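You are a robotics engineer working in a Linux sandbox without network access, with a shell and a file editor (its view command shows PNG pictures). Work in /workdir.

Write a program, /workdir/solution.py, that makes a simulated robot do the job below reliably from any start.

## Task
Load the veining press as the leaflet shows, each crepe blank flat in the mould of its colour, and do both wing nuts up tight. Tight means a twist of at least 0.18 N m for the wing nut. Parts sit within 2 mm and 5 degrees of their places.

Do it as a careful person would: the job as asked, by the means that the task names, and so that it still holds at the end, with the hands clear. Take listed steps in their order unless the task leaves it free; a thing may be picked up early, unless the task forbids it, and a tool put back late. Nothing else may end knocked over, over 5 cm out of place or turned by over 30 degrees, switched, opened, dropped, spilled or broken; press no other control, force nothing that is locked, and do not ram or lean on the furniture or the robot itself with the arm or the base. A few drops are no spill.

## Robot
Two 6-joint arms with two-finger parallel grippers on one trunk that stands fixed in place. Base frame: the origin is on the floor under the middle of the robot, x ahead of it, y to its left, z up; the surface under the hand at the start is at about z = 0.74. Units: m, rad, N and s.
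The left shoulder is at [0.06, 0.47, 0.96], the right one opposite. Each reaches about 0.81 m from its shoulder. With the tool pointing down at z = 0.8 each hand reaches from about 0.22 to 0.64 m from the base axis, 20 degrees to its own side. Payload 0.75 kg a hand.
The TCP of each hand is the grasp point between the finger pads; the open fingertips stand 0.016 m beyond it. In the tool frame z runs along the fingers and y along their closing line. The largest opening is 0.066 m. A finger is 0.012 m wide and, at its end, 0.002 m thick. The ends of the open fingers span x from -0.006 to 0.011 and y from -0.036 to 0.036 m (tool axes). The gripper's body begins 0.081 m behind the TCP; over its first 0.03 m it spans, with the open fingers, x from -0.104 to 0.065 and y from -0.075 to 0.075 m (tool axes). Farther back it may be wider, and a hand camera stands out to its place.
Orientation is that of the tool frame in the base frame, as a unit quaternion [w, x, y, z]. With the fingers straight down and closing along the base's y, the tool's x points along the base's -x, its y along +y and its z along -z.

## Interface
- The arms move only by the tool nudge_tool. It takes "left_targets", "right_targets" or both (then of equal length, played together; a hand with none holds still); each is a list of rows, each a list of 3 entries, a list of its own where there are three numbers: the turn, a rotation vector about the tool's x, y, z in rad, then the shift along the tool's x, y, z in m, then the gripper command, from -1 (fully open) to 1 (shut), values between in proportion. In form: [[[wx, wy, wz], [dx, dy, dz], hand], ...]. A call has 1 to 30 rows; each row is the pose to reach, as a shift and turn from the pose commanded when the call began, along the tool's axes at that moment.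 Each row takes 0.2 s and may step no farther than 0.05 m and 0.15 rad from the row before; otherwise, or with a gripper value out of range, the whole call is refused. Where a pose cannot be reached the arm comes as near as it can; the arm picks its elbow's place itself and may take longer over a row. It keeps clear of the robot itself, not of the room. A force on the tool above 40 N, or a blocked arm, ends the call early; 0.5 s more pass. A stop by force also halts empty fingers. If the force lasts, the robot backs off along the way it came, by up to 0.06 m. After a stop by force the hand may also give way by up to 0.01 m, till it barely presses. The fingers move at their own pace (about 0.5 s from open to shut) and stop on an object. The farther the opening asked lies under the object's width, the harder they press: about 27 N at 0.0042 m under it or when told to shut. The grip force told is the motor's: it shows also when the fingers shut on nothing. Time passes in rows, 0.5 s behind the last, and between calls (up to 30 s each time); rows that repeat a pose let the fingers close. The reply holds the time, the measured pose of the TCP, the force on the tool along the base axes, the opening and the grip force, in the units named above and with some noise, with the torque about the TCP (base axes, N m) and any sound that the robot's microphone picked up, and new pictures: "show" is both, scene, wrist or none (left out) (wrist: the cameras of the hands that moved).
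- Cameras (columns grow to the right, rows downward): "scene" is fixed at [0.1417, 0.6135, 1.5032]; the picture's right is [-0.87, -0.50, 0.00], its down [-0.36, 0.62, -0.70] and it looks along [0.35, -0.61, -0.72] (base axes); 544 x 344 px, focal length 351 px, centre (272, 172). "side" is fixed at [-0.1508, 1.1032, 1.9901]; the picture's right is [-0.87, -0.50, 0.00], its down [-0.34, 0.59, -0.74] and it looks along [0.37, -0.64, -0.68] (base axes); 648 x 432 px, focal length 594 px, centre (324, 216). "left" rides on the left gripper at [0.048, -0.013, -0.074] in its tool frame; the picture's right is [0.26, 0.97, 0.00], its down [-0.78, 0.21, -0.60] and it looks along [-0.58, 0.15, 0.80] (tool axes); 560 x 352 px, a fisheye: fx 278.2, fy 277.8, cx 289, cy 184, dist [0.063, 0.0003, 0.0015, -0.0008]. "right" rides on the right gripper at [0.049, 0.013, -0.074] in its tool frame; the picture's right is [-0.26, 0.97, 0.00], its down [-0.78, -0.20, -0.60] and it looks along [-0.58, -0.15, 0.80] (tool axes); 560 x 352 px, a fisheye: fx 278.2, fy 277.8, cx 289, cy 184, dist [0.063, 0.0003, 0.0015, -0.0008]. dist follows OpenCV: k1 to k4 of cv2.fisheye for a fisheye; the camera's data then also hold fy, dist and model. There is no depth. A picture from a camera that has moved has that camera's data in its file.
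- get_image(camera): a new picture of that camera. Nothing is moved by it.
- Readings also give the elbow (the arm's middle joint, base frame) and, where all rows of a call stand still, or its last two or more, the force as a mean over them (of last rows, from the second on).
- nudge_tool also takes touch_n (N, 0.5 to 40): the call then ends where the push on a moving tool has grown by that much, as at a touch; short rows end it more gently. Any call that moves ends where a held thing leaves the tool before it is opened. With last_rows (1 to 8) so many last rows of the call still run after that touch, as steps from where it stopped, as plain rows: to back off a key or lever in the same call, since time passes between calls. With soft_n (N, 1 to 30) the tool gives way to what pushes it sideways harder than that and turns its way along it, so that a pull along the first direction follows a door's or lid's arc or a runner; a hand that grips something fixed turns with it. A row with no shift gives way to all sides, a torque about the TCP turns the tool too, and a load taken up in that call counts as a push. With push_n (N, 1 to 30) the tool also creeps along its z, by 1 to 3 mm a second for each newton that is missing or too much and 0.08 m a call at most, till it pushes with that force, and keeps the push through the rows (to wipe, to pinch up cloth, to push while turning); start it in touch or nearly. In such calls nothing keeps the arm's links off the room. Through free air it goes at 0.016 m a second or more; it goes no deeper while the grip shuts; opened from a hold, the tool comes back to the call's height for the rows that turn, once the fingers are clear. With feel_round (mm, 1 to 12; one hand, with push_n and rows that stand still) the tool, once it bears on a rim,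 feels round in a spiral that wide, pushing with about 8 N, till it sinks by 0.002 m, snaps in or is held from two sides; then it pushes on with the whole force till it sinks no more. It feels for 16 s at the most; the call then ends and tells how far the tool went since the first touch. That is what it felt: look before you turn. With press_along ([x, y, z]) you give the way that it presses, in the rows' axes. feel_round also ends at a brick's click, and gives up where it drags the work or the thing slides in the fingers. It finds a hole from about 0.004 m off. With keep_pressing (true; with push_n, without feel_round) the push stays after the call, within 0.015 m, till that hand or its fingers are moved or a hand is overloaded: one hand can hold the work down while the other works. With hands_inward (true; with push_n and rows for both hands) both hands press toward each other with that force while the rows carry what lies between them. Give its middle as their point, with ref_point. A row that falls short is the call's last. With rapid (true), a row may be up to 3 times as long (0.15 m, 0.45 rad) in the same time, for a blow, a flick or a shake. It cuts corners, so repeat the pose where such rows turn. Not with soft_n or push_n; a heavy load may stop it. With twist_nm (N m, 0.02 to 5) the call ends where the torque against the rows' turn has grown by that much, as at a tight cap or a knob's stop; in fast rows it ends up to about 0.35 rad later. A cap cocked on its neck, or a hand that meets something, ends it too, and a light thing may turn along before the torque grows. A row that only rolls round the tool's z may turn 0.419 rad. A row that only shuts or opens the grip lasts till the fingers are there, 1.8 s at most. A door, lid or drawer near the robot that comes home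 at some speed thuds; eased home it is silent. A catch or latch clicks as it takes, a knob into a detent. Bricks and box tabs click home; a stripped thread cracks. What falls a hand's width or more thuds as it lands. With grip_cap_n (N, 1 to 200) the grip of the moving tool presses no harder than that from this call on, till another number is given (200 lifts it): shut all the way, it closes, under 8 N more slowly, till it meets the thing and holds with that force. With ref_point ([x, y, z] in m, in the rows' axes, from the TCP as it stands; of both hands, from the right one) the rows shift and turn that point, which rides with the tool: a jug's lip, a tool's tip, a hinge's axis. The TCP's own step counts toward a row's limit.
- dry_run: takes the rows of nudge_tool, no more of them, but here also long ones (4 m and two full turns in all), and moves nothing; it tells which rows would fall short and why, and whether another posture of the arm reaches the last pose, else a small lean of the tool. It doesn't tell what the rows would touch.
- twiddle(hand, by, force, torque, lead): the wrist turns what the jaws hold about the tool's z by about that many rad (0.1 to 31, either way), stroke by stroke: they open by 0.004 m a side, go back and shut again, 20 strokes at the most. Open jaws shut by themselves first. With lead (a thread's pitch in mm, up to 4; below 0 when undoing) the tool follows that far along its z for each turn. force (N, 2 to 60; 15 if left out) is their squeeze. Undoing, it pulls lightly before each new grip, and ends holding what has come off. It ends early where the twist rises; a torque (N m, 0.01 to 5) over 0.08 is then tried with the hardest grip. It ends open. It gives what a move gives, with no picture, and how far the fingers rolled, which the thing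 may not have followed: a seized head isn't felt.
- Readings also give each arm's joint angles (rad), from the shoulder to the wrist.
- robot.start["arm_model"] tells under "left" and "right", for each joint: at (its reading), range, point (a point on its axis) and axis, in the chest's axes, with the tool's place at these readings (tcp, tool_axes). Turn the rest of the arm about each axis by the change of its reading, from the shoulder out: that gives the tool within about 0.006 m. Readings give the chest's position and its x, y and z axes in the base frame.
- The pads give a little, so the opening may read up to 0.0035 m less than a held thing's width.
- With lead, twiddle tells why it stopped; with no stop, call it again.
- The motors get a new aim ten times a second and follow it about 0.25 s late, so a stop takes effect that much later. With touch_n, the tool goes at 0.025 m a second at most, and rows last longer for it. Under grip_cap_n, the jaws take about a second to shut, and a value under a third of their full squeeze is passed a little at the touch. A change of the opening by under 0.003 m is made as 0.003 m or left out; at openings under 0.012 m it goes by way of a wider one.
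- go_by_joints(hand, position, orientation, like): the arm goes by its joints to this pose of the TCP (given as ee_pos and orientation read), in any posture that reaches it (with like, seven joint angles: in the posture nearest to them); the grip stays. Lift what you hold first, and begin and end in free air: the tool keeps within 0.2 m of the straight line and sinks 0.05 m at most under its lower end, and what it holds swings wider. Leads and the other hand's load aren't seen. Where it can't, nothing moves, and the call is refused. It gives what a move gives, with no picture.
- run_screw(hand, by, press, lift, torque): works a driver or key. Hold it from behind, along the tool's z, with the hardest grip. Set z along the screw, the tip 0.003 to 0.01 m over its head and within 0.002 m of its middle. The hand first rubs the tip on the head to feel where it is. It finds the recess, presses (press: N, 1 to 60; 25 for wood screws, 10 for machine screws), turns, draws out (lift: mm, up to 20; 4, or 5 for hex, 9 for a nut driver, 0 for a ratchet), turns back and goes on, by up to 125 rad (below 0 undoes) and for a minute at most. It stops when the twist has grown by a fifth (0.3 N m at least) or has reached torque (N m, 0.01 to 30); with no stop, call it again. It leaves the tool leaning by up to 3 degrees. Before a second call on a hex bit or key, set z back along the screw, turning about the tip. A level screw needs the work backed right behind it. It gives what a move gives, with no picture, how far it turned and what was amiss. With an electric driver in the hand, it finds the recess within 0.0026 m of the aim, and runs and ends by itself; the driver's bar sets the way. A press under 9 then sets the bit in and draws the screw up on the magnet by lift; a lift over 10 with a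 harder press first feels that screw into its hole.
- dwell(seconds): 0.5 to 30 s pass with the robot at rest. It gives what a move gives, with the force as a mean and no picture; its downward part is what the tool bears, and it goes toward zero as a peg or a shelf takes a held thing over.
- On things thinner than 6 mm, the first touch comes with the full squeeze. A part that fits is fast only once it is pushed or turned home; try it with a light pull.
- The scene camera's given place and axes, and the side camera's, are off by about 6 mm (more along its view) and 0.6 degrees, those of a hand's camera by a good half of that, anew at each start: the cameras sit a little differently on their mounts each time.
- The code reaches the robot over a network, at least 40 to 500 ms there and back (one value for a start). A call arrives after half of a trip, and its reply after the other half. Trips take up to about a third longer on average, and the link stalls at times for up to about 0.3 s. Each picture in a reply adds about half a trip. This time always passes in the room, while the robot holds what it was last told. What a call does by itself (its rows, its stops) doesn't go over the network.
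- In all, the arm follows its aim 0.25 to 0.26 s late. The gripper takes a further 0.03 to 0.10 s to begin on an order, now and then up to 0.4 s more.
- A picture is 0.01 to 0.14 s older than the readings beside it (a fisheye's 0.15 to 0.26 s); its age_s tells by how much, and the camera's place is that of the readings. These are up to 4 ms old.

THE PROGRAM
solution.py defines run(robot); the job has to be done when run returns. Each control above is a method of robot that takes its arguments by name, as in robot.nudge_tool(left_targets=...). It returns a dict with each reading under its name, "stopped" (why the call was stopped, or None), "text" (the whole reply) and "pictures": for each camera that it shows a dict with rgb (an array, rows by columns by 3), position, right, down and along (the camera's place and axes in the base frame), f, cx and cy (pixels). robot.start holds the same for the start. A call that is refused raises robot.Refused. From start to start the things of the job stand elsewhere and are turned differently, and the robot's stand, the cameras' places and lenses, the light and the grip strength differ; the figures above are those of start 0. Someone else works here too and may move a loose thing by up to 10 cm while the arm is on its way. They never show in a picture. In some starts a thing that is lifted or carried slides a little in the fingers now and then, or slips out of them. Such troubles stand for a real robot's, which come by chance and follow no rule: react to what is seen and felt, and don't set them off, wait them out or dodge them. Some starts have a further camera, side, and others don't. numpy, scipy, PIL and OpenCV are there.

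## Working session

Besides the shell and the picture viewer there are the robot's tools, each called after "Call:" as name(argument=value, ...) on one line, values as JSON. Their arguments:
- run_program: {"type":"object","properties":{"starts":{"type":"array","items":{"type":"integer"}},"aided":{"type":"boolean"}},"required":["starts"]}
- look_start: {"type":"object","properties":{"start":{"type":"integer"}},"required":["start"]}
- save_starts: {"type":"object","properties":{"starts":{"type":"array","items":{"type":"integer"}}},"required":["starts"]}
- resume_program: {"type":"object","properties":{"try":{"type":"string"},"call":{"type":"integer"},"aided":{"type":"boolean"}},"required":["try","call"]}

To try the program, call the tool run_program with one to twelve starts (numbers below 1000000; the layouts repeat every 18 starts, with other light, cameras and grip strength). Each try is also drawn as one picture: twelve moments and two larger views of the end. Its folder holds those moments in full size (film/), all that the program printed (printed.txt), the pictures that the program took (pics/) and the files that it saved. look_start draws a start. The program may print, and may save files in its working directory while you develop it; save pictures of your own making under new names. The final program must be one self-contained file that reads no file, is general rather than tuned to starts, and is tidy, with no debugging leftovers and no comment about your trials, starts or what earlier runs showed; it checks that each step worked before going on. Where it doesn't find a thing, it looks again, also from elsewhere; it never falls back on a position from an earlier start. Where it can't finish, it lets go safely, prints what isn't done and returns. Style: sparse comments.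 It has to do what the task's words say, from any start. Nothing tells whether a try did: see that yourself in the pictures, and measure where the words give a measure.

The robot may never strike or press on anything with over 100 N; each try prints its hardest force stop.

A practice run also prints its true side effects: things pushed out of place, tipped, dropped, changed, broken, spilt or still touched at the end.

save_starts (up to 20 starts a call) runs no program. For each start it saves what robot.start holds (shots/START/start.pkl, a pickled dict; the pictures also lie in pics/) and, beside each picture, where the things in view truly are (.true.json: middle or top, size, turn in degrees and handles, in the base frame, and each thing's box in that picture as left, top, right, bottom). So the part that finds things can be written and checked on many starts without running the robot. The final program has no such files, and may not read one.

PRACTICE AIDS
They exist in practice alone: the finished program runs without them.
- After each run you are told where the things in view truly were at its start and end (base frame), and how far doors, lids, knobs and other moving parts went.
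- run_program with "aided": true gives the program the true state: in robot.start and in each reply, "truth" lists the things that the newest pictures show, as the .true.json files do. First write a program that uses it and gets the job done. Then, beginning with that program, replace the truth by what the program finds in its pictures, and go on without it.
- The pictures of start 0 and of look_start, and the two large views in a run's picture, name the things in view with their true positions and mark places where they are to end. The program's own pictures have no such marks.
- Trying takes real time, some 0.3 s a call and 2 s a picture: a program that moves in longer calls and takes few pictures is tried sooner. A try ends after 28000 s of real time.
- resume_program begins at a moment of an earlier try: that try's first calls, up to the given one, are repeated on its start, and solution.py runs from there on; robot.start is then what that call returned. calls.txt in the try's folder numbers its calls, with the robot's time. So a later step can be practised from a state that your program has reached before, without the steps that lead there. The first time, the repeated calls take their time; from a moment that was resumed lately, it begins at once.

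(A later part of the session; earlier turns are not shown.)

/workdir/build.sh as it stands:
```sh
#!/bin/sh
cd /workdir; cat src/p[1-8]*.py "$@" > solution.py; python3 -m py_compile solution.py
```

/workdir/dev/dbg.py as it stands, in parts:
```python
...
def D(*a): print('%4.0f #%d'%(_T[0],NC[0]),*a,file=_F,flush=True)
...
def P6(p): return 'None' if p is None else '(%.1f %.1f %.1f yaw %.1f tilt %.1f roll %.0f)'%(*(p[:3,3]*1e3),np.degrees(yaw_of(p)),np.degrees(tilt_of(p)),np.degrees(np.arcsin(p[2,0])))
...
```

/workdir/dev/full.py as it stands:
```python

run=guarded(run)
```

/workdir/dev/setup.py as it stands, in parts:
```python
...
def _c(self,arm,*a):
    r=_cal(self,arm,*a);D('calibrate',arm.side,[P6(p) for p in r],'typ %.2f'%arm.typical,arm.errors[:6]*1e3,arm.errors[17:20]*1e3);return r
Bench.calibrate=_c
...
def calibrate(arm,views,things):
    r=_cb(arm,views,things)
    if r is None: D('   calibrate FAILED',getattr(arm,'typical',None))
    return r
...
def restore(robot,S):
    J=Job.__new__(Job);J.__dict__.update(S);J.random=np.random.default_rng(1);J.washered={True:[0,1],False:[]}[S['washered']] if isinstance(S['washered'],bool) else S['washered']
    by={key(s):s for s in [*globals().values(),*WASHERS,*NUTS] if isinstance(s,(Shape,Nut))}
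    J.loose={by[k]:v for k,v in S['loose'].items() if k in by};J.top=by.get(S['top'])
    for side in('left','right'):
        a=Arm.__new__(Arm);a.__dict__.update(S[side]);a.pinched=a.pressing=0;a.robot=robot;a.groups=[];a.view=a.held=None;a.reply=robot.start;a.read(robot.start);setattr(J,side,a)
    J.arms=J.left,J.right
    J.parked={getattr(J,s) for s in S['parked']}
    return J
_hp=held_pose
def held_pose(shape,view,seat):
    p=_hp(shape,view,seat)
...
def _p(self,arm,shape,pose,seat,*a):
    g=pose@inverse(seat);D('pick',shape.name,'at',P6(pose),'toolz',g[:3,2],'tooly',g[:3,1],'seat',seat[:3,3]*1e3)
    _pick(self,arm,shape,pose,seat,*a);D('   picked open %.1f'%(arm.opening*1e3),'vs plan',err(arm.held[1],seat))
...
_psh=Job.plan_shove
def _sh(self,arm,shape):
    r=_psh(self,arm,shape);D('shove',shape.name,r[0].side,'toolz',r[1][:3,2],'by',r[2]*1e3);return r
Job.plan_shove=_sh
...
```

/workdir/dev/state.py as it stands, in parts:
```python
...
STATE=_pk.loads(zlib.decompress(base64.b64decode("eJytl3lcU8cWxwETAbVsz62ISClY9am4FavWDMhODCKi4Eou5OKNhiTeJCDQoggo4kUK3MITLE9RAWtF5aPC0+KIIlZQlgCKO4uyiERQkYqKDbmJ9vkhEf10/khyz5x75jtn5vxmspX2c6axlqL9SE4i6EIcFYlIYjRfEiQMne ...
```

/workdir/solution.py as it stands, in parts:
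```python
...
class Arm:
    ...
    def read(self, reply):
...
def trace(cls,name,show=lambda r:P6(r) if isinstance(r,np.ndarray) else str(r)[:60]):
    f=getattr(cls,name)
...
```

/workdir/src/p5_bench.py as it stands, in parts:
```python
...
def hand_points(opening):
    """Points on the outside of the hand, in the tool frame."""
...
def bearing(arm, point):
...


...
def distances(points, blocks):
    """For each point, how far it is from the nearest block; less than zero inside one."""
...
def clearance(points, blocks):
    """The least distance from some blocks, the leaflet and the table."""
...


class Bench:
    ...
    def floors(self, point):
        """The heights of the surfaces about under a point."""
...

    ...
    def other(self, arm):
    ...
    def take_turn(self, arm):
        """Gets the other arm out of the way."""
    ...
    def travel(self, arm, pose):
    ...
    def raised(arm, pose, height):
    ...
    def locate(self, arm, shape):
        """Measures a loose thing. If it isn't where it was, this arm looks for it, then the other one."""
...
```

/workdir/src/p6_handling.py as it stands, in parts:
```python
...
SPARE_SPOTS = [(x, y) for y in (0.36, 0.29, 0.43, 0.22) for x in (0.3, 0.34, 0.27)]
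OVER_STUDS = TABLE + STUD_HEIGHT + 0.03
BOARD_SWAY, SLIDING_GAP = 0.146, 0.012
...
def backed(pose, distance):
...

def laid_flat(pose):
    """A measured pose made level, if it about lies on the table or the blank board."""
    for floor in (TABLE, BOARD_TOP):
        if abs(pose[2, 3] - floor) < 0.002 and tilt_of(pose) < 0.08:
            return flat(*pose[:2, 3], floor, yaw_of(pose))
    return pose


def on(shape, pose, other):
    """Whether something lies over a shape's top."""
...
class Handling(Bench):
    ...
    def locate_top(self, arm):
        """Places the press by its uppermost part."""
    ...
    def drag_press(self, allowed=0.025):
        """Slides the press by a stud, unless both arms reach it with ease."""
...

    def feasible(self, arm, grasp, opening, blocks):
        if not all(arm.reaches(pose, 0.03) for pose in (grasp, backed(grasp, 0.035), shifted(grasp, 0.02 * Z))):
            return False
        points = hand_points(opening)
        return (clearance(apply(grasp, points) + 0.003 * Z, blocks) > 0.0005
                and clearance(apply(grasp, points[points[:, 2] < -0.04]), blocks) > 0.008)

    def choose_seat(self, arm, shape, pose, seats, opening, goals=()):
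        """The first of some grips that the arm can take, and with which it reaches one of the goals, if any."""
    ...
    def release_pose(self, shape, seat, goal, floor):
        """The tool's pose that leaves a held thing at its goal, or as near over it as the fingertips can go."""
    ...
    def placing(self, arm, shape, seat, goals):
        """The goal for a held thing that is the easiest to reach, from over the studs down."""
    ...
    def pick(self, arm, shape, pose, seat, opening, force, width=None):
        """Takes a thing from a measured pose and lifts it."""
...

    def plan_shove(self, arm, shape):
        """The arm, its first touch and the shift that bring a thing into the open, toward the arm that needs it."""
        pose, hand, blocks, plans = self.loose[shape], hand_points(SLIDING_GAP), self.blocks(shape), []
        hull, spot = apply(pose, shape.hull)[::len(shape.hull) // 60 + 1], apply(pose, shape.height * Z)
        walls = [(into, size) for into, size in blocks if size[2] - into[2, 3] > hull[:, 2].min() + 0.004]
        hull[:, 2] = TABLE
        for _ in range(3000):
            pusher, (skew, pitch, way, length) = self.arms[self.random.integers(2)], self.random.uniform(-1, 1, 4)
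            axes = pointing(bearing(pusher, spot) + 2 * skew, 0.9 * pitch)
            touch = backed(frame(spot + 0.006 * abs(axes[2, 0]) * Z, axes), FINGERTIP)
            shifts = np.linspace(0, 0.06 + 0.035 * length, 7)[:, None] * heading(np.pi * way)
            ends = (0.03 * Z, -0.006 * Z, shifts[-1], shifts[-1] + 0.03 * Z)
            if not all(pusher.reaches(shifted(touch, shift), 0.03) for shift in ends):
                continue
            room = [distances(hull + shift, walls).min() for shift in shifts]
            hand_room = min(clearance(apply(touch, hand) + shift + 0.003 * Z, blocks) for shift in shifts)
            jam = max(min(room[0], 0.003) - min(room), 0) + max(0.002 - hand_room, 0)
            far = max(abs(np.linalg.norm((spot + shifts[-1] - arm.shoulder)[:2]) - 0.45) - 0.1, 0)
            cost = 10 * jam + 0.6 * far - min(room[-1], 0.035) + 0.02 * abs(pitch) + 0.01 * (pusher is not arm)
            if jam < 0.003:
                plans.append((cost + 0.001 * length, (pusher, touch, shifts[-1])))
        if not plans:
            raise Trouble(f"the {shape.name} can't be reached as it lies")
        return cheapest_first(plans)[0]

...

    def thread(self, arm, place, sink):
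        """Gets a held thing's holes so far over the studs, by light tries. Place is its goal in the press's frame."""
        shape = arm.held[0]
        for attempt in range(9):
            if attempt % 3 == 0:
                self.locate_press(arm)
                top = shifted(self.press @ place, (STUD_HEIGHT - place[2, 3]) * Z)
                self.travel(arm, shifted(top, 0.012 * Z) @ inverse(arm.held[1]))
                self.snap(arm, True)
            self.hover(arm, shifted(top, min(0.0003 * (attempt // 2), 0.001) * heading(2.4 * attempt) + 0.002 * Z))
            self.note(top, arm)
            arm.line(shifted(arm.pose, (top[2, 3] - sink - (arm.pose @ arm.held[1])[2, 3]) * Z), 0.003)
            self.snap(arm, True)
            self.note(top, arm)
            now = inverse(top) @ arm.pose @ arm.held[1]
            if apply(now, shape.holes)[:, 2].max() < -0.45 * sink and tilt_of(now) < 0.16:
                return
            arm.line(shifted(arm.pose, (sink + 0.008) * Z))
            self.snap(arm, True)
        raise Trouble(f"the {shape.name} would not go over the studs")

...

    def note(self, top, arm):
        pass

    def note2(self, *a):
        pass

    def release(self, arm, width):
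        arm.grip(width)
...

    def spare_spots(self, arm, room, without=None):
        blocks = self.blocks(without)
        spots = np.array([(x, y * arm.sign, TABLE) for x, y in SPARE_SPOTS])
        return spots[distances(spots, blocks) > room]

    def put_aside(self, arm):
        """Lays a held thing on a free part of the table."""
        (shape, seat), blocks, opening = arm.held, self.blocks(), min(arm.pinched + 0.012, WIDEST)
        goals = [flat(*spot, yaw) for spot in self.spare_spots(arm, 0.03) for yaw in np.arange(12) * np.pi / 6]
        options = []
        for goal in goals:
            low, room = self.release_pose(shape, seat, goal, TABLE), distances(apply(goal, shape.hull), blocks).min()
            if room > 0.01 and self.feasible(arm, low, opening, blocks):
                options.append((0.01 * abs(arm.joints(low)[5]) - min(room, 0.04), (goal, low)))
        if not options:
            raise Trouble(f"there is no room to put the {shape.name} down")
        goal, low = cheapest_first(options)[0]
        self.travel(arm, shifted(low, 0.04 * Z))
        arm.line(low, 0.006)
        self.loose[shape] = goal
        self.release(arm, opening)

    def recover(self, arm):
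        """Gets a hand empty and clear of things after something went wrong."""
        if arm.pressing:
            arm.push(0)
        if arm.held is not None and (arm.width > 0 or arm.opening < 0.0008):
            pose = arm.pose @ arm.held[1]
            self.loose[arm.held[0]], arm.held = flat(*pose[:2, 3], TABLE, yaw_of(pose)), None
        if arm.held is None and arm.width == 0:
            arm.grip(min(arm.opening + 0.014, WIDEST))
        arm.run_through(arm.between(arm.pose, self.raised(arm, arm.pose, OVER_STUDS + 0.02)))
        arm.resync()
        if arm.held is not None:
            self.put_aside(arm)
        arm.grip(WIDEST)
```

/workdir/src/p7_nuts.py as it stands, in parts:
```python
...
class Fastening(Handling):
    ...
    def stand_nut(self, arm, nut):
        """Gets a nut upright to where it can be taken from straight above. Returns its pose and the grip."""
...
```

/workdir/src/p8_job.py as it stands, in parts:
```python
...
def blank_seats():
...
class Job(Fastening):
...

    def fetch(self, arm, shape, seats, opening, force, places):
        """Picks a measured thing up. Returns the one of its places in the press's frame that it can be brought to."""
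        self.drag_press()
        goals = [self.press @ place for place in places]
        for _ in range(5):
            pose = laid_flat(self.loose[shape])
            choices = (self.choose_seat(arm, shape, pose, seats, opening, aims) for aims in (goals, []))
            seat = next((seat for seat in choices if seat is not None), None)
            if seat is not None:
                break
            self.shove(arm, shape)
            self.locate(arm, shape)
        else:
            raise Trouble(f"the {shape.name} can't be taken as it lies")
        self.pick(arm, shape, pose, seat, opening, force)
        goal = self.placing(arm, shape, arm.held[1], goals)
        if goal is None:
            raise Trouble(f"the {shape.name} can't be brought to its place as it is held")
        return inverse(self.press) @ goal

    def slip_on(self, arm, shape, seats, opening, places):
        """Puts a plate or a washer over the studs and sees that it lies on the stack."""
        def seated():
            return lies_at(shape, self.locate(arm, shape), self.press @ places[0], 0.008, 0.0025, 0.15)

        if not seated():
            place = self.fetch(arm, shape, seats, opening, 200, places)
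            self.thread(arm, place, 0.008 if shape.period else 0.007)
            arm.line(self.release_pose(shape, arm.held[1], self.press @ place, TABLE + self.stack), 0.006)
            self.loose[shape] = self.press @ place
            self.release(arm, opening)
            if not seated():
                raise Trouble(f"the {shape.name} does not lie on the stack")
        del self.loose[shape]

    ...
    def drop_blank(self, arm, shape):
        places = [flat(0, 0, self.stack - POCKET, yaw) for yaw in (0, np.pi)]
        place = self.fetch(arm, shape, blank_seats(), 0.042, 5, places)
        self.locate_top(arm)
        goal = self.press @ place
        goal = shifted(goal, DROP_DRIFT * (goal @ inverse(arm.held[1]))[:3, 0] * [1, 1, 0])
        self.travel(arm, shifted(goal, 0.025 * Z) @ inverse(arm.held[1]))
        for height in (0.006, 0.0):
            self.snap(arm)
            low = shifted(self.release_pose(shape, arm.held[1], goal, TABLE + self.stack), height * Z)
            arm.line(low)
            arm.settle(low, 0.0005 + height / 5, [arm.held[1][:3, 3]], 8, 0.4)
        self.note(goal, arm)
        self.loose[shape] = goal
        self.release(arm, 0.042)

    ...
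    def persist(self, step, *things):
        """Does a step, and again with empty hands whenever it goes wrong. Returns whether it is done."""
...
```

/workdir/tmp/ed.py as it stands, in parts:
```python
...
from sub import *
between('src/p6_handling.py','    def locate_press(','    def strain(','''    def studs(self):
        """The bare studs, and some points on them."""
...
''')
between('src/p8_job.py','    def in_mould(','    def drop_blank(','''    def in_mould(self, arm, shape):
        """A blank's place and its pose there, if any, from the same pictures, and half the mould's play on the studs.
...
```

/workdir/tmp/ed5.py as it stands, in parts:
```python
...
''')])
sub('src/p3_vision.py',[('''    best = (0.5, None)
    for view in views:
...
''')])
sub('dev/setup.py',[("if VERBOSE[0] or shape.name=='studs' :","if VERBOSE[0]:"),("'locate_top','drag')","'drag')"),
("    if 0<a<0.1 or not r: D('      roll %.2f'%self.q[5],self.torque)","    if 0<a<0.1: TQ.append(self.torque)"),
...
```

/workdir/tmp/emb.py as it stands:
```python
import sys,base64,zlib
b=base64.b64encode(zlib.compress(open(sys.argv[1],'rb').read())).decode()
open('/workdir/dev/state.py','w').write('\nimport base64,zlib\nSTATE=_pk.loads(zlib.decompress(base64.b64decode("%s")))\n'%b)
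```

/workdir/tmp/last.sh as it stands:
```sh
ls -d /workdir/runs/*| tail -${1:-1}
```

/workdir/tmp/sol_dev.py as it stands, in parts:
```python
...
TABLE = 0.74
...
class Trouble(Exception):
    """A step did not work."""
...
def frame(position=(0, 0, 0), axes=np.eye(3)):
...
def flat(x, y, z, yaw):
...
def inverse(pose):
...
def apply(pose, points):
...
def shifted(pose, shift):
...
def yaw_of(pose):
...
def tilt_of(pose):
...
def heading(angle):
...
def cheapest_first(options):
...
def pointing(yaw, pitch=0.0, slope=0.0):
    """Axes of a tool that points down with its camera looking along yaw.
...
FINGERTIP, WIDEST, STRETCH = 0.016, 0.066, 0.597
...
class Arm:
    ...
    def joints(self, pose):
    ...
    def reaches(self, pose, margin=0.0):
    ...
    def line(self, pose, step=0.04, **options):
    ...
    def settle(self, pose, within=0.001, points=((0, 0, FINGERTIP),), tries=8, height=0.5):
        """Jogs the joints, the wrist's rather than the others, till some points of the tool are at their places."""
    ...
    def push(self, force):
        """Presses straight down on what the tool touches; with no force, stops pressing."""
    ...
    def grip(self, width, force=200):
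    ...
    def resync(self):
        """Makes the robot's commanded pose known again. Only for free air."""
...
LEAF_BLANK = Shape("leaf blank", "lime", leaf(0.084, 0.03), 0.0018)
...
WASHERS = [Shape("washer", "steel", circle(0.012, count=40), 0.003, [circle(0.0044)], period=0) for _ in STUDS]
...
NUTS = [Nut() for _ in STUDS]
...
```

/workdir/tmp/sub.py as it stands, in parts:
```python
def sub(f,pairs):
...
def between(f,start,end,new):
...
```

```bash
cd /workdir; cat $(sh tmp/last.sh)/dbg.txt | cut -c1-170 | head -70
```

```text
 688 #7 measure right leaf blank -> (423.9 36.1 739.7 yaw -30.9 tilt 0.8 roll -1)
 688 #7 shove leaf blank left toolz [ 0.06 -0.08 -0.99] by [-71.15  52.54   0.  ]
 711 #14 measure left leaf blank -> None
 717 #15   STOP left ['left hand out of reach, approached as far as the arm can: row 27 (row 27: joint 6 at its end (1 is at the shoulder); short by 0.005 m and 0.105 rad
 718 #16 find left leaf blank TROUBLE the left arm was stopped on its way
 718 #16 !! TROUBLE the left arm was stopped on its way
 721 #19 recover left -> None
 738 #24 measure right leaf blank -> (423.1 36.0 740.7 yaw -31.0 tilt 2.9 roll 0)
 738 #24 shove leaf blank left toolz [ 0.01  0.01 -1.  ] by [-69.71  56.49   0.  ]
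 763 #31 measure left leaf blank -> (423.7 36.0 741.2 yaw -31.0 tilt 1.2 roll 0)
 807 #49 measure right leaf blank -> (375.2 73.2 739.7 yaw -32.7 tilt 0.5 roll 0)
 807 #49 shove leaf blank left toolz [-0.04 -0.02 -1.  ] by [-22.47  15.15   0.  ]
 837 #56 measure left leaf blank -> (374.9 73.2 740.7 yaw -32.8 tilt 1.0 roll 1)
 873 #71 measure right leaf blank -> (360.5 84.7 740.3 yaw -33.3 tilt 0.7 roll 0)
 873 #71 shove leaf blank left toolz [ 0.02 -0.01 -1.  ] by [-21.69  13.65   0.  ]
 906 #77 measure left leaf blank -> (360.6 84.5 740.2 yaw -33.1 tilt 0.7 roll 0)
 938 #93 measure right leaf blank -> (347.6 93.1 739.9 yaw -33.6 tilt 1.3 roll 1)
 938 #93 shove leaf blank left toolz [-0.   -0.02 -1.  ] by [-36.73   7.97   0.  ]
 969 #100 measure left leaf blank -> (347.5 92.7 740.3 yaw -33.6 tilt 0.3 roll 0)
1004 #116 measure right leaf blank -> (326.1 97.6 740.0 yaw -34.5 tilt 0.4 roll 0)
1004 #116 shove leaf blank left toolz [-0.    0.02 -1.  ] by [-22.44  12.98   0.  ]
1035 #123 measure left leaf blank -> (326.0 97.0 740.1 yaw -34.4 tilt 0.4 roll -0)
1071 #140 measure right leaf blank -> (311.7 104.7 740.5 yaw -34.9 tilt 1.7 roll -1)
1071 #140 !! TROUBLE the leaf blank can't be taken as it lies
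1075 #143 recover right -> None
1088 #149 measure right leaf blank -> (311.8 105.0 739.7 yaw -35.2 tilt 1.4 roll 1)
1088 #149 shove leaf blank left toolz [-0.02  0.   -1.  ] by [ 33.14 -16.74   0.  ]
1119 #156 measure left leaf blank -> (311.4 104.4 740.3 yaw -34.8 tilt 0.2 roll -0)
1150 #172 measure right leaf blank -> (338.1 88.3 740.5 yaw -35.0 tilt 2.4 roll 1)
1150 #172 shove leaf blank right toolz [ 0.17  0.22 -0.96] by [-21.46  24.04   0.  ]
1192 #187 measure right leaf blank -> (325.4 103.9 740.1 yaw -35.7 tilt 0.7 roll -1)
1192 #187 shove leaf blank left toolz [ 0.    0.01 -1.  ] by [-43.44  12.07   0.  ]
1226 #194 measure left leaf blank -> (325.2 103.7 740.4 yaw -35.6 tilt 0.4 roll 0)
1261 #210 measure right leaf blank -> (296.8 112.2 741.3 yaw -36.5 tilt 4.6 roll 1)
1261 #210 shove leaf blank left toolz [-0.   -0.06 -1.  ] by [ 24.05 -10.47   0.  ]
1296 #218 measure left leaf blank -> (297.4 111.5 740.5 yaw -36.7 tilt 2.1 roll -1)
1330 #234 measure right leaf blank -> (314.8 102.2 739.7 yaw -36.9 tilt 0.7 roll 1)
1330 #234 shove leaf blank left toolz [ 0.  0. -1.] by [ 37.21 -10.55   0.  ]
1361 #241 measure left leaf blank -> (314.8 101.5 740.9 yaw -36.6 tilt 1.7 roll -0)
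1400 #260 measure right leaf blank -> (345.1 90.2 739.8 yaw -36.8 tilt 0.7 roll -0)
1400 #260 !! TROUBLE the leaf blank can't be taken as it lies
1404 #263 recover right -> None
1414 #268 measure right leaf blank -> (345.4 90.3 739.6 yaw -36.7 tilt 0.6 roll -0)
1414 #268 shove leaf blank right toolz [ 0.15  0.22 -0.96] by [-40.23  24.35   0.  ]
1456 #283 measure right leaf blank -> (318.4 104.6 739.9 yaw -38.4 tilt 0.7 roll -0)
1456 #283 shove leaf blank left toolz [-0.02  0.02 -1.  ] by [-22.56  12.59   0.  ]
1488 #290 measure left leaf blank -> (318.4 104.5 740.5 yaw -38.7 tilt 0.6 roll 1)
1521 #306 measure right leaf blank -> (305.1 113.5 740.8 yaw -39.4 tilt 2.2 roll 0)
1521 #306 shove leaf blank right toolz [ 0.12  0.21 -0.97] by [ 22.82 -11.21   0.  ]
1564 #322 measure right leaf blank -> (318.2 108.2 739.6 yaw -39.3 tilt 0.8 roll 0)
1564 #322 shove leaf blank right toolz [ 0.11  0.2  -0.97] by [ 25.26 -18.91   0.  ]
1611 #337 measure right leaf blank -> (330.9 98.6 739.8 yaw -39.5 tilt 0.8 roll -1)
1611 #337 shove leaf blank left toolz [ 0.02 -0.01 -1.  ] by [-29.43  16.17   0.  ]
1643 #344 measure left leaf blank -> (330.8 98.1 741.1 yaw -39.7 tilt 2.7 roll -1)
1676 #360 measure right leaf blank -> (310.4 110.5 741.0 yaw -40.3 tilt 3.1 roll 1)
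1676 #360 !! TROUBLE the leaf blank can't be taken as it lies
1680 #363 recover right -> None
1691 #369 measure right leaf blank -> (310.7 110.6 740.2 yaw -40.0 tilt 1.3 roll 1)
1691 #369 shove leaf blank left toolz [ 0.02 -0.06 -1.  ] by [ 27.32 -11.12   0.  ]
1721 #376 measure left leaf blank -> (310.9 110.1 740.9 yaw -39.9 tilt 1.8 roll -0)
1755 #392 measure right leaf blank -> (332.6 98.0 740.3 yaw -39.6 tilt 1.7 roll 0)
1755 #392 shove leaf blank left toolz [ 0.01 -0.   -1.  ] by [ 22.04 -12.26   0.  ]
1787 #399 measure left leaf blank -> (332.8 97.2 740.2 yaw -39.6 tilt 2.1 roll 1)
1822 #416 measure right leaf blank -> (350.4 84.8 739.4 yaw -39.8 tilt 1.3 roll -1)
1822 #416 shove leaf blank right toolz [ 0.15  0.18 -0.97] by [-25.44   7.38   0.  ]
1865 #432 measure right leaf blank -> (336.7 86.7 739.4 yaw -40.2 tilt 2.2 roll -2)
1865 #432 shove leaf blank left toolz [ 0.05 -0.05 -1.  ] by [-24.21  16.4    0.  ]
1895 #439 measure left leaf blank -> (336.6 86.4 739.9 yaw -41.1 tilt 0.5 roll 0)
1927 #455 measure right leaf blank -> (320.6 99.9 740.0 yaw -41.6 tilt 1.6 roll 1)
1927 #455 shove leaf blank left toolz [ 0.03 -0.01 -1.  ] by [-32.37  18.89   0.  ]
```

```bash
cd /workdir; python3 - <<'E'
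import sys;sys.path.insert(0,'tmp')
from sub import *
between('src/p6_handling.py','    def plan_shove(','    def thread(','''    def plan_shove(self, shape):
        """An arm, its first touch and a shift that bring a thing into the open and nearer to that arm."""
        pose, hand, blocks, plans = self.loose[shape], hand_points(SLIDING_GAP), self.blocks(shape), []
        hull, spot = apply(pose, shape.hull)[::len(shape.hull) // 60 + 1], apply(pose, shape.height * Z)
        walls = [(into, size) for into, size in blocks if size[2] - into[2, 3] > hull[:, 2].min() + 0.004]
        hull[:, 2] = TABLE
        for _ in range(3000):
            arm, (skew, pitch, way, length) = self.arms[self.random.integers(2)], self.random.uniform(-1, 1, 4)
            axes = pointing(bearing(arm, spot) + 2 * skew, 0.9 * pitch)
            touch = backed(frame(spot + 0.006 * abs(axes[2, 0]) * Z, axes), FINGERTIP)
            shifts = np.linspace(0, 0.06 + 0.035 * length, 7)[:, None] * heading(np.pi * way)
            ends = (0.03 * Z, -0.006 * Z, shifts[-1], shifts[-1] + 0.03 * Z)
            if not all(arm.reaches(shifted(touch, shift), 0.03) for shift in ends):
                continue
            room = [distances(hull + shift, walls).min() for shift in shifts]
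            hand_room = min(clearance(apply(touch, hand) + shift + 0.003 * Z, blocks) for shift in shifts)
            jam = max(min(room[0], 0.003) - min(room), 0) + max(0.002 - hand_room, 0)
            far = max(abs(np.linalg.norm((spot + shifts[-1] - arm.shoulder)[:2]) - 0.42) - 0.1, 0)
            if jam < 0.003:
                cost = 10 * jam + 0.6 * far - min(room[-1], 0.035) + 0.02 * abs(pitch) + 0.001 * length
                plans.append((cost, (arm, touch, shifts[-1])))
        if not plans:
            raise Trouble(f"the {shape.name} can't be reached as it lies")
        return cheapest_first(plans)[0]

    def shove(self, seer, shape):
        """Slides a flat thing that one arm has measured and neither can grip. Returns the arm that slid it."""
        arm, touch, shift = self.plan_shove(shape)
        if arm is not seer:
            moved = -self.loose[shape][:3, 3] + self.locate(arm, shape)[:3, 3]
            if np.linalg.norm(moved) > 0.02:
                return arm
            touch = shifted(touch, moved)
        self.take_turn(arm)
        arm.grip(SLIDING_GAP)
        self.travel(arm, shifted(touch, 0.03 * Z))
        arm.line(shifted(touch, 0.004 * Z))
        arm.settle(shifted(touch, 0.004 * Z), 0.0015, tries=3)
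        arm.line(shifted(touch, -0.005 * Z), 0.003)
        arm.push(4)
        arm.line(shifted(arm.pose, shift), 0.005)
        arm.push(0)
        self.loose[shape] = shifted(self.loose[shape], 0.8 * (arm.pose - touch)[:3, 3] * [1, 1, 0])
        arm.line(shifted(arm.pose, 0.01 * Z), 0.004)
        arm.line(self.raised(arm, arm.target, OVER_STUDS))
        arm.grip(WIDEST)
        return arm

''')
between('src/p6_handling.py','def laid_flat(','def on(','')
between('src/p6_handling.py','    def spare_spots(','    def recover(','''    def put_aside(self, arm):
        """Lays a held thing on a free part of the table, or a washer on the pressure plate, where both arms reach."""
        (shape, seat), opening = arm.held, min(arm.pinched + 0.012, WIDEST)
        spots = [(x, y * arm.sign, TABLE) for x, y in SPARE_SPOTS]
        if shape in WASHERS:
            self.locate_top(arm)
            spots = [apply(self.press, (x, 0, self.stack)) for x in (0, 0.015, -0.015)]
        blocks, options = self.blocks(), []
        for spot, yaw in itertools.product(spots, np.arange(12) * np.pi / 6):
            goal = flat(*spot, yaw)
            low = self.release_pose(shape, seat, goal, spot[2])
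            room = distances(apply(goal, shape.hull) + 0.012 * Z, blocks).min()
            if room > 0.01 and self.feasible(arm, low, opening, blocks):
                options.append((0.01 * abs(arm.joints(low)[5]) - min(room, 0.04), (goal, low)))
        if not options:
            raise Trouble(f"there is no room to put the {shape.name} down")
        goal, low = cheapest_first(options)[0]
        self.travel(arm, shifted(low, 0.04 * Z))
        arm.line(low, 0.006)
        self.loose[shape] = goal
        self.release(arm, opening)

''')
sub('src/p6_handling.py',[('''    def feasible(self, arm, grasp''','''    def laid_flat(self, pose):
        """A measured pose made level, if it about lies on one of the surfaces under it."""
        for floor in self.floors(pose[:3, 3]):
            if abs(pose[2, 3] - floor) < 0.002 and tilt_of(pose) < 0.09:
                return flat(*pose[:2, 3], floor, yaw_of(pose))
        return pose

    def feasible(self, arm, grasp''')])
between('src/p8_job.py','    def fetch(','    def slip_on(','''    def fetch(self, arm, shape, seats, opening, force, places):
        """Picks up a thing that an arm has measured, with the other arm if need be.

        Returns the arm, and the one of some places in the press's frame that it can bring the thing to.
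        """
        self.drag_press()
        goals = [self.press @ place for place in places]
        for _ in range(8):
            pose = self.laid_flat(self.loose[shape])
            choices = ((taker, self.choose_seat(taker, shape, pose, seats, opening, aims))
                       for aims in (goals, []) for taker in (arm, self.other(arm)))
            taker, seat = next((choice for choice in choices if choice[1] is not None), (None, None))
            if taker is arm:
                break
            arm = taker or self.shove(arm, shape)
            self.locate(arm, shape)
        else:
            raise Trouble(f"the {shape.name} can't be taken as it lies")
        self.pick(arm, shape, pose, seat, opening, force)
        goal = self.placing(arm, shape, arm.held[1], goals)
        if goal is None:
            raise Trouble(f"the {shape.name} can't be brought to its place as it is held")
        return arm, inverse(self.press) @ goal

''')
sub('src/p8_job.py',[("            place = self.fetch(arm, shape, seats, opening, 200","            arm, place = self.fetch(arm, shape, seats, opening, 200"),
("        place = self.fetch(arm, shape, blank_seats()","        arm, place = self.fetch(arm, shape, blank_seats()")])
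sub('dev/setup.py',[("def _sh(self,arm,shape):\n    r=_psh(self,arm,shape)","def _sh(self,shape):\n    r=_psh(self,shape)"),("D('pick',shape.name,'at'","D('pick',arm.side,shape.name,'at'"),
("    J.parked={getattr(J,s) for s in S['parked']}\n","    J.parked={getattr(J,s) for s in S['parked']}\n    for a in J.arms: a.resync()\n    J.parked={a for a in J.arms if abs(a.pose[1,3])>0.39 and a.pose[2,3]>0.97}\n")])
E
cat > dev/e40.py <<'E'
@guarded
def run(robot):
    J=restore(robot,STATE)
    J.loose[LEAF_BLANK]=flat(.424,.036,TABLE,-.54)
    J.persist(J.lay_blank,LEAF_BLANK)
E
sed -i 's/for attempt in range(12):\n            try/XX/' src/p8_job.py
./build.sh dev/dbg.py dev/setup.py dev/state.py dev/e40.py; grep -n "spare_spots" src/*
```

```text
(no output)
```

Call:
resume_program(try="066_start3", call=292, aided=true)

```text
start 3: the program ran to its end; ended at 876 s after 110 calls; force stops 0; side effects: none; picture: runs/068_start3/film.png
truly, at the start (base frame, m): veining press base middle [0.501, -0.02, 0.788], turned -9.0 degrees; leaf mould middle [0.571, 0.293, 0.773], turned -73.0 degrees; wired leaf blank middle [0.687, -0.331, 0.767], turned -92.0 degrees; petal mould middle [0.426, 0.248, 0.773], turned -73.0 degrees; wired petal blank middle [0.622, -0.329, 0.767], turned -92.0 degrees; cover mould middle [0.644, 0.316, 0.773], turned -73.0 degrees; pressure plate middle [0.499, 0.27, 0.773], turned -73.0 degrees; thick washer middle [0.489, -0.265, 0.767], turned -92.0 degrees; thick washer middle [0.486, -0.385, 0.767], turned -92.0 degrees; wing nut middle [0.619, -0.454, 0.748], turned 7.0 degrees; wing nut middle [0.556, -0.352, 0.766], turned -143.0 degrees; blank board middle [0.587, -0.328, 0.755], turned -92.0 degrees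; blue linen napkin middle [0.527, -0.61, 0.76], its own corners [[0.514, -0.612, 0.741], [0.455, -0.666, 0.741], [0.544, -0.642, 0.787], [0.643, -0.587, 0.741]], 16% lying open; mould board middle [0.535, 0.282, 0.753], turned -73.0 degrees
truly, at the end (base frame, m): veining press base middle [0.318, -0.003, 0.788], turned -24.0 degrees; leaf mould middle [0.319, -0.003, 0.769], turned 156.0 degrees; wired leaf blank middle [0.319, -0.002, 0.773], turned -24.0 degrees; petal mould middle [0.426, 0.248, 0.773], turned -73.0 degrees; wired petal blank middle [0.571, -0.344, 0.767], turned -95.0 degrees; cover mould middle [0.644, 0.316, 0.773], turned -73.0 degrees; pressure plate middle [0.499, 0.27, 0.773], turned -73.0 degrees; thick washer middle [0.441, -0.272, 0.767], turned -96.0 degrees; thick washer middle [0.432, -0.392, 0.767], turned -95.0 degrees; wing nut middle [0.506, -0.362, 0.766], turned -147.0 degrees; mould board middle [0.535, 0.282, 0.753], turned -73.0 degrees; yellow t-shirt middle [0.568, 0.568, 0.775], its own corners (two of the hem, then the upper outer ends) [[0.628, 0.593, 0.741], [0.578, 0.546, 0.741], [0.464, 0.58, 0.742], [0.544, 0.608, 0.741]], the middle of its top edge [0.553, 0.589, 0.817], 17% lying open; blank board middle [0.536, -0.341, 0.755], turned -95.0 degrees
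```

```bash
cd /workdir; cat $(sh tmp/last.sh)/dbg.txt | cut -c1-170 | head -50
```

```text
 688 #7 measure right leaf blank -> (424.0 35.9 740.2 yaw -31.0 tilt 1.0 roll -0)
 688 #7 shove leaf blank left toolz [-0.02  0.   -1.  ] by [-24.37  57.73   0.  ]
 712 #13 measure left leaf blank -> (423.6 36.1 741.3 yaw -31.0 tilt 0.5 roll -0)
 742 #30 measure left leaf blank -> (407.4 73.2 740.6 yaw -34.0 tilt 1.3 roll 0)
 742 #30 pick left leaf blank at (407.4 73.2 740.0 yaw -34.0 tilt 0.0 roll 0) toolz [ 0.  0. -1.] tooly [0.56 0.83 0.  ] seat [ 0.   0.  16.6]
 757 #41    held leaf blank m 0.87 moved [ 0.36 -0.13 -1.57  0.04 -1.17 -0.02]
 757 #41    picked open 29.6 vs plan [ 1.24 -0.19 -0.99  0.05 -0.58 -0.04]
 767 #45 measure left leaf mould -> (317.2 0.9 762.0 yaw 156.5 tilt 0.0 roll 0)
 767 #45 locate_top left (317.2 0.9 740.0 yaw 156.5 tilt 0.0 roll 0) moved [-0.55  0.27 -0.18] strain -0.004
 782 #54    at [ 0.06 -0.4   7.49] open 29.6
 811 #66 in_mould (316.9 1.7 771.6 yaw -23.6 tilt 0.0 roll 0) [ 1.22 -0.61  0.31 -0.91  0.79  0.05] play [-0.23  0.39 -0.  ]
 832 #77      pressed [ 0.69 -1.57  0.08] tip z 3.8
 835 #80      pressed [ 0.81 -0.41 -0.24] tip z 4.0
 838 #83      pressed [ 0.58 -0.08 -0.31] tip z 4.0
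 841 #86      pressed [-0.69 -1.16 -0.12] tip z 4.0
 843 #88      pressed [-0.13 -0.14  0.03] tip z 3.8
 846 #91      lifted [-0.73 -0.97  0.03] tip z 8.1
 851 #95      pressed [-0.3  -0.77 -0.2 ] tip z 4.2
 853 #97      pressed [-0.07 -0.11  0.1 ] tip z 4.1
 856 #100      lifted [0.11 0.1  0.1 ] tip z 9.1
 875 #109 in_mould (317.0 1.7 771.5 yaw -23.6 tilt 0.0 roll 0) [-0.12  0.44 -0.53 -0.86 -0.22 -0.04] play [-0.12  0.3  -0.  ]
 875 #109 == lay_blank_leaf_blank OK
 875 #110 TRUTH [('veining pres', [318.0, -3.0, 788.0], -24.0, 0), ('leaf mould', [319.0, -3.0, 769.0], 156.0, 0), ('wired leaf b', [319.0, -2.0, 773.0], -24.0, 0)]
 875 #110 cpu 17 MB 136
```

```bash
cd /workdir; cat > dev/e41.py <<'E'
@guarded
def run(robot):
    J=restore(robot,STATE)
    for nut in NUTS:
        if J.loose[nut][2,3]<0.76:
            p,_=J.stand_nut(J.right,nut);D('stands',P6(p))
E
python3 tmp/emb.py runs/066_start9/put_washer_1.pkl; ./build.sh dev/dbg.py dev/setup.py dev/state.py dev/e41.py
```

```text
(no output)
```

Call:
resume_program(try="066_start9", call=616, aided=true)

```text
start 9: the program ran to its end; ended at 1324 s after 45 calls; force stops 0; side effects: none; picture: runs/069_start9/film.png
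truly, at the start (base frame, m): veining press base middle [0.526, 0.013, 0.788], turned -151.0 degrees; leaf mould middle [0.56, 0.256, 0.773], turned -96.0 degrees; wired leaf blank middle [0.678, -0.264, 0.767], turned -92.0 degrees; petal mould middle [0.409, 0.273, 0.773], turned -96.0 degrees; wired petal blank middle [0.613, -0.262, 0.767], turned -92.0 degrees; cover mould middle [0.636, 0.248, 0.773], turned -96.0 degrees; pressure plate middle [0.485, 0.264, 0.773], turned -96.0 degrees; thick washer middle [0.48, -0.198, 0.767], turned -92.0 degrees; thick washer middle [0.476, -0.318, 0.767], turned -92.0 degrees; wing nut middle [0.679, -0.136, 0.747], turned -23.0 degrees; wing nut middle [0.556, -0.337, 0.766], turned -55.0 degrees; blank board middle [0.578, -0.261, 0.755], turned -92.0 degrees; mould board middle [0.523, 0.26, 0.753], turned -96.0 degrees; blue linen napkin middle [0.527, -0.56, 0.76], its own corners [[0.514, -0.562, 0.741], [0.455, -0.616, 0.741], [0.544, -0.592, 0.787], [0.643, -0.537, 0.741]], 16% lying open
truly, at the end (base frame, m): veining press base middle [0.32, -0.005, 0.788], turned 170.0 degrees; leaf mould middle [0.319, -0.006, 0.769], turned 170.0 degrees; wired leaf blank middle [0.319, -0.005, 0.773], turned -10.0 degrees; petal mould middle [0.32, -0.005, 0.783], turned 170.0 degrees; wired petal blank middle [0.321, -0.005, 0.787], turned -10.0 degrees; cover mould middle [0.319, -0.005, 0.797], turned 170.0 degrees; pressure plate middle [0.32, -0.006, 0.811], turned 170.0 degrees; thick washer middle [0.255, 0.006, 0.819], turned 66.0 degrees; thick washer middle [0.385, -0.017, 0.819], turned 50.0 degrees; wing nut middle [0.315, -0.004, 0.828], turned 32.0 degrees; blank board middle [0.534, -0.275, 0.755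], turned -83.0 degrees; mould board middle [0.523, 0.26, 0.753], turned -96.0 degrees; yellow t-shirt middle [0.568, 0.618, 0.775], its own corners (two of the hem, then the upper outer ends) [[0.628, 0.643, 0.741], [0.578, 0.596, 0.741], [0.464, 0.63, 0.742], [0.544, 0.658, 0.741]], the middle of its top edge [0.553, 0.639, 0.817], 17% lying open
```

```bash
cd /workdir; cat $(sh tmp/last.sh)/dbg.txt | cut -c1-170 | head -50
```

```text
1259 #12 measure right wing nut -> (669.2 -149.1 753.7 yaw 156.9 tilt 122.0 roll -0)
1259 #12 pick right wing nut at (669.2 -149.1 753.7 yaw 156.9 tilt 122.0 roll -0) toolz [ 0.55  0.11 -0.83] tooly [-0.2   0.98 -0.  ] seat [ 0.86 -6.3   4.48]
1282 #25    held: LOST
1282 #25    picked open 11.6 vs plan [ 1.98  1.84  1.1  -0.07  0.42 -0.1 ]
1288 #27    held: LOST
1293 #29    held: LOST
1293 #29 measure right pressure plate -> (314.2 -8.0 804.0 yaw 169.6 tilt 0.0 roll 0)
1293 #29 locate_top right (314.2 -8.0 740.0 yaw 169.6 tilt 0.0 roll 0) moved [-0.62 -0.24  0.2 ] strain 0.002
1293 #29 setting_down nut (314.2 -8.0 828.5 yaw -142.8 tilt 77.7 roll 41) toolz [-0.38  0.75 -0.54] q [ 0.74  0.7   1.63  1.34  0.98 -0.7 ]
1308 #36 put_aside right -> None
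1324 #45 measure right wing nut -> (309.7 -6.3 817.7 yaw 31.8 tilt 0.0 roll -0)
1324 #45 stands (309.7 -6.3 817.7 yaw 31.8 tilt 0.0 roll 0)
1324 #45 cpu 14 MB 166
```

```bash
cd /workdir; for s in 0 17; do f=runs/066_start$s/dbg.txt; grep -n -B8 -A7 '!!' $f | cut -c1-170; echo ======; done; python3 tmp/offs.py 066
```

```text
45- 721 #283 measure right leaf blank -> (617.6 -288.1 766.5 yaw -105.9 tilt 1.2 roll -1)
46- 721 #283 pick leaf blank at (617.6 -288.1 766.5 yaw -105.9 tilt 1.2 roll -1) toolz [ 0.02  0.01 -1.  ] tooly [ 0.96 -0.27  0.01] seat [ 0.  0. 14.]
47- 739 #294    held leaf blank m 0.86 moved [ 0.89  0.03 -1.65  0.62 -1.19  0.6 ]
48- 739 #294    picked open 29.8 vs plan [ 0.54 -0.02 -1.66  0.82 -1.15  0.69]
49- 753 #299 measure right leaf mould -> (308.7 -20.2 762.0 yaw 170.7 tilt 0.0 roll -0)
50- 753 #299 locate_top right (308.7 -20.2 740.0 yaw 170.7 tilt 0.0 roll -0) moved [ 0.56 -0.39 -0.08] strain -0.010
51- 767 #306    at [-0.03  0.02 11.01] open 29.8
52- 793 #318 in_mould (308.3 -19.8 771.7 yaw -9.4 tilt 0.0 roll 0) [ 0.44 -0.22  0.36  0.8   0.16  0.15] play [-0.3   0.57 -0.  ]
53: 817 #330 !! TROUBLE the leaf blank is not under the fingers
54- 823 #334 recover right -> None
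55- 833 #339 measure right leaf blank -> (309.9 -18.3 772.5 yaw -9.3 tilt 0.6 roll 0)
56- 849 #346 in_mould (308.3 -19.7 771.8 yaw -9.4 tilt 0.0 roll 0) [ 1.46  1.92  0.36 -1.29 -0.08 -0.03] play [-0.29  0.52 -0.  ]
57- 871 #357      pressed [2.55 2.31 0.09] tip z 3.5
58: 874 #360 !! TROUBLE the leaf blank is not under the fingers
59- 880 #364 recover right -> None
60- 889 #369 measure right leaf blank -> (307.6 -20.5 772.5 yaw -9.2 tilt 1.7 roll -0)
61- 904 #375 in_mould (308.2 -19.9 771.6 yaw -9.4 tilt 0.0 roll 0) [-0.46 -0.76  0.49  1.18 -0.11  0.15] play [-0.34  0.48 -0.  ]
62- 923 #385      pressed [ 0.31  0.31 -0.14] tip z 3.6
63- 927 #388      pressed [-0.13  0.13 -0.13] tip z 3.6
64- 931 #391      lifted [-0.1   0.3   0.04] tip z 5.6
65- 952 #401 in_mould (308.4 -19.8 771.9 yaw -9.3 tilt 0.0 roll 0) [-0.09  0.3   0.29 -0.2   0.69  0.3 ] play [-0.26  0.52 -0.  ]
--
166-2025 #944 locate_top right (306.6 -18.7 740.0 yaw 170.4 tilt 0.0 roll 0) moved [ 0.1  -1.48 -0.35] strain -0.011
167-2025 #944 setting_down nut (306.6 -18.7 821.6 yaw -167.7 tilt 27.0 roll 2) toolz [-0.12  0.88 -0.45] q [0.78 0.58 2.   1.84 0.83 2.2 ]
168-2046 #952 put_aside right -> None
169-2063 #959 measure right wing nut -> (307.2 -20.8 817.1 yaw 13.2 tilt 0.0 roll -0)
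170-2063 #959 pick wing nut at (307.2 -20.8 817.1 yaw 13.2 tilt 0.0 roll 0) toolz [ 0.  0. -1.] tooly [-0.23  0.97  0.  ] seat [ 0.  0. 19.]
171-2080 #969    picked open 14.9 vs plan [-0.95 -0.31  0.97 -0.24  0.19 -0.34]
172-2090 #973 locate_press right (305.7 -18.1 740.0 yaw 170.4 tilt 0.0 roll -0) moved [-0.95  0.61  0.  ] strain -0.011
173-2101 #976    held: LOST
174:2101 #976 !! TROUBLE the wing nut is not in the fingers as it was
175-2112 #980    held wing nut m 0.68 moved [ -0.99   0.33   0.86  -0.98  -5.   -11.57]
176-2117 #982 measure right pressure plate -> (306.7 -18.8 804.0 yaw 170.4 tilt 0.0 roll 0)
177-2117 #982 locate_top right (306.7 -18.8 740.0 yaw 170.4 tilt 0.0 roll 0) moved [ 0.96 -0.7   0.05] strain -0.011
178-2117 #982 setting_down nut (306.7 -18.8 818.0 yaw 80.4 tilt 0.0 roll -0) toolz [-0.   -0.09 -1.  ] q [ 1.1   0.74  1.18 -0.04  1.28 -0.1 ]
179-2134 #992 put_aside right -> None
180-2136 #993 recover right -> None
181-2152 #1001 measure right wing nut -> (305.2 -19.9 817.4 yaw 81.2 tilt 0.0 roll -0)
======
142-1650 #786    hold [-1.61 -3.5  -0.37] z 825.1 open 13.8 q6 -0.43 hand [-0.71 -1.81 -2.5 ] F [0.9, 1.4, 0.3] idle 0.05
143-1670 #798    hold [-0.79 -1.89 -0.94] z 824.5 open 13.8 q6 -0.43 hand [-0.61 -0.55 -1.59] F [0.0, 1.9, 2.0] idle 0.06
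144-1690 #810    hold [-0.55 -0.85 -1.27] z 823.9 open 13.8 q6 -0.42 hand [-0.53 -1.34 -0.12] F [0.4, 1.3, 1.9] idle 0.06
145-1710 #822    hold [-0.31 -0.16 -0.96] z 823.3 open 13.9 q6 -0.42 hand [-0.34 -0.86 -0.83] F [0.9, 1.5, 0.1] idle 0.07
146-1730 #834    hold [-1.14 -1.76  0.26] z 822.7 open 13.8 q6 -0.44 hand [-0.37 -1.71  2.59] F [1.0, 0.5, 2.1] idle 0.05
147-1750 #846    hold [-0.22 -0.76 -0.38] z 822.0 open 13.8 q6 -0.44 hand [-0.22 -0.04  0.57] F [0.3, 0.1, 0.5] idle 0.07
148-1770 #858    hold [0.01 0.03 0.59] z 821.4 open 13.8 q6 -0.45 hand [-0.3  -0.91 -0.51] F [0.1, 0.5, 0.9] idle 0.06
149-1782 #864 run_down right TROUBLE a wing nut is not between the fingers
150:1782 #864 !! TROUBLE a wing nut is not between the fingers
151-1787 #867 recover right -> None
152-1804 #876 nut_on_stud right -> (244.4 3.3 821.9 yaw -67.4 tilt 0.0 roll -0)
153-1821 #883    hold [ 0.12  0.49 -0.06] z 821.9 open 14.8 q6 -0.86 hand [-0.04 -0.02  1.04] F [0.3, 2.6, 7.4] idle 0.07
154-1842 #895    hold [-0.34 -0.83  0.41] z 821.2 open 14.8 q6 -0.45 hand [-0.3  -0.16  1.26] F [0.0, 2.3, 1.9] idle 0.05
155-1846 #896   STOP right stopped in row 11 (right hand): the torque grew by the amount asked; the commanded pose is now the measured one
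156-1853 #901 run_down right -> True
157-1869 #908 nut_on_stud right -> (243.8 1.9 821.6 yaw -172.3 tilt 0.0 roll 0)
======
066_start0   lm0  1.1 -0.8 lm  1.2 -0.8 pm0 -1.0 -0.2 pm  0.0  0.0 lbB  0.0  0.0 pbB  0.0  0.0 lbM -1.2  0.8 pbM  0.0  0.0 cov  0.2 -1.0 pp  0.2 -1.0
066_start1   lm0  0.9  0.4 lm  0.0  0.0 pm0  0.0  0.0 pm  0.0  0.0 lbB  0.0  0.0 pbB  0.0  0.0 lbM  0.0  0.0 pbM  0.0  0.0 cov  0.0  0.0 pp -0.9 -0.5
066_start13  lm0 -0.2  1.0 lm -0.2  1.0 pm0 -0.2  1.0 pm -0.2  1.0 lbB -0.2  1.0 pbB -1.2  0.7 lbM  0.0  0.0 pbM -1.0 -0.2 cov  0.0  0.0 pp -1.0 -0.2
066_start17  lm0  0.6  1.3 lm  0.7  1.2 pm0 -0.9 -0.3 pm  0.0  0.0 lbB  0.7  1.2 pbB  0.0  0.0 lbM  0.0  0.0 pbM  0.0  0.0 cov  0.0  0.0 pp  0.0  0.0
066_start9   lm0 -0.8 -1.2 lm -0.8 -1.2 pm0  0.0  0.0 pm  0.0  0.0 lbB -1.0 -0.2 pbB  1.0  0.2 lbM -0.2  1.0 pbM  1.0  0.2 cov -1.0 -0.2 pp  0.2 -1.0
lm0 mean [0.3 0.1] rms [0.7 0.9]
lm mean [0.2 0.1] rms [0.6 0.8]
pm0 mean [-0.4  0.1] rms [0.5 0.2]
pm mean [-0.   0.2] rms [0.  0.1]
lbB mean [-0.1  0.4] rms [0.4 0.6]
pbB mean [-0.   0.2] rms [0.6 0. ]
lbM mean [-0.3  0.4] rms [0.3 0.4]
pbM mean [ 0. -0.] rms [0.5 0. ]
cov mean [-0.2 -0.2] rms [0.2 0.2]
pp mean [-0.3 -0.5] rms [0.4 0.5]
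```

```bash
cd /workdir; python3 - <<'E'
import sys,re;sys.path.insert(0,'tmp')
from sub import *
for f in('src/p6_handling.py','src/p8_job.py','src/p3_vision.py'):
    s=open(f).read()
    s=s.replace('''    def note(self, top, arm):
        pass

    def note2(self, *a):
        pass

''','')
    s=re.sub(r'\n +self\.note2?\(.*','',s);s=re.sub(r'\n +arm\.typical = .*','',s)
    open(f,'w').write(s)
s=open('dev/setup.py').read()
s=s.replace("'typ %.2f'%arm.typical,","").replace(",getattr(arm,'typical',None)","")
s=re.sub(r'\nJob\.note2?=.*','',s)
s+='''
_hv=Job.hover
def _h(self,arm,goal,*a):
    r=_hv(self,arm,goal,*a);D('   hover miss %.2f'%(r*1e3));return r
Job.hover=_h
trace(Job,'slide_blank')
'''
open('dev/setup.py','w').write(s)
E
./build.sh; python3 - <<'E'
import re,ast,collections
s=open('/workdir/solution.py').read()
t=ast.parse(s)
names=collections.Counter(re.findall(r'\w+',s))
defs=[n.name for n in ast.walk(t) if isinstance(n,(ast.FunctionDef,ast.ClassDef))]+[n.id for n in ast.walk(t) if isinstance(n,ast.Name) and isinstance(n.ctx,ast.Store)]+[n.attr for n in ast.walk(t) if isinstance(n,ast.Attribute) and isinstance(n.ctx,ast.Store)]+[a.arg for n in ast.walk(t) if isinstance(n,ast.arguments) for a in n.args]
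print('once:',sorted({d for d in defs if names[d]<2}))
L=s.split('\n');print(len(L),'lines; >120:',sum(len(l)>120 for l in L),'>130:',sum(len(l)>130 for l in L),'max',max(map(len,L)))
E
python3 -m pyflakes solution.py 2>&1 | head; python3 -m pycodestyle --version; python3 -m black --version
```

```text
once: ['run']
2101 lines; >120: 36 >130: 13 max 142
python3.13: No module named pyflakes
python3.13: No module named pycodestyle
python3.13: No module named black
```

```bash
cd /workdir; ./build.sh dev/dbg.py dev/setup.py dev/full.py; rm -rf runs/0[0-4]* runs/05[0-7]* 2>/dev/null; df -h . | tail -1; (for i in $(seq 1 100); do sleep 30; echo "$(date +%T) $(free -m | sed -n 2p | awk '{print $3}') $(ps aux | grep -c '[p]ython')"; done > tmp/mem.txt 2>&1 &)
```

```text
/dev/vda        252G  6.0G   76G   8% /
```

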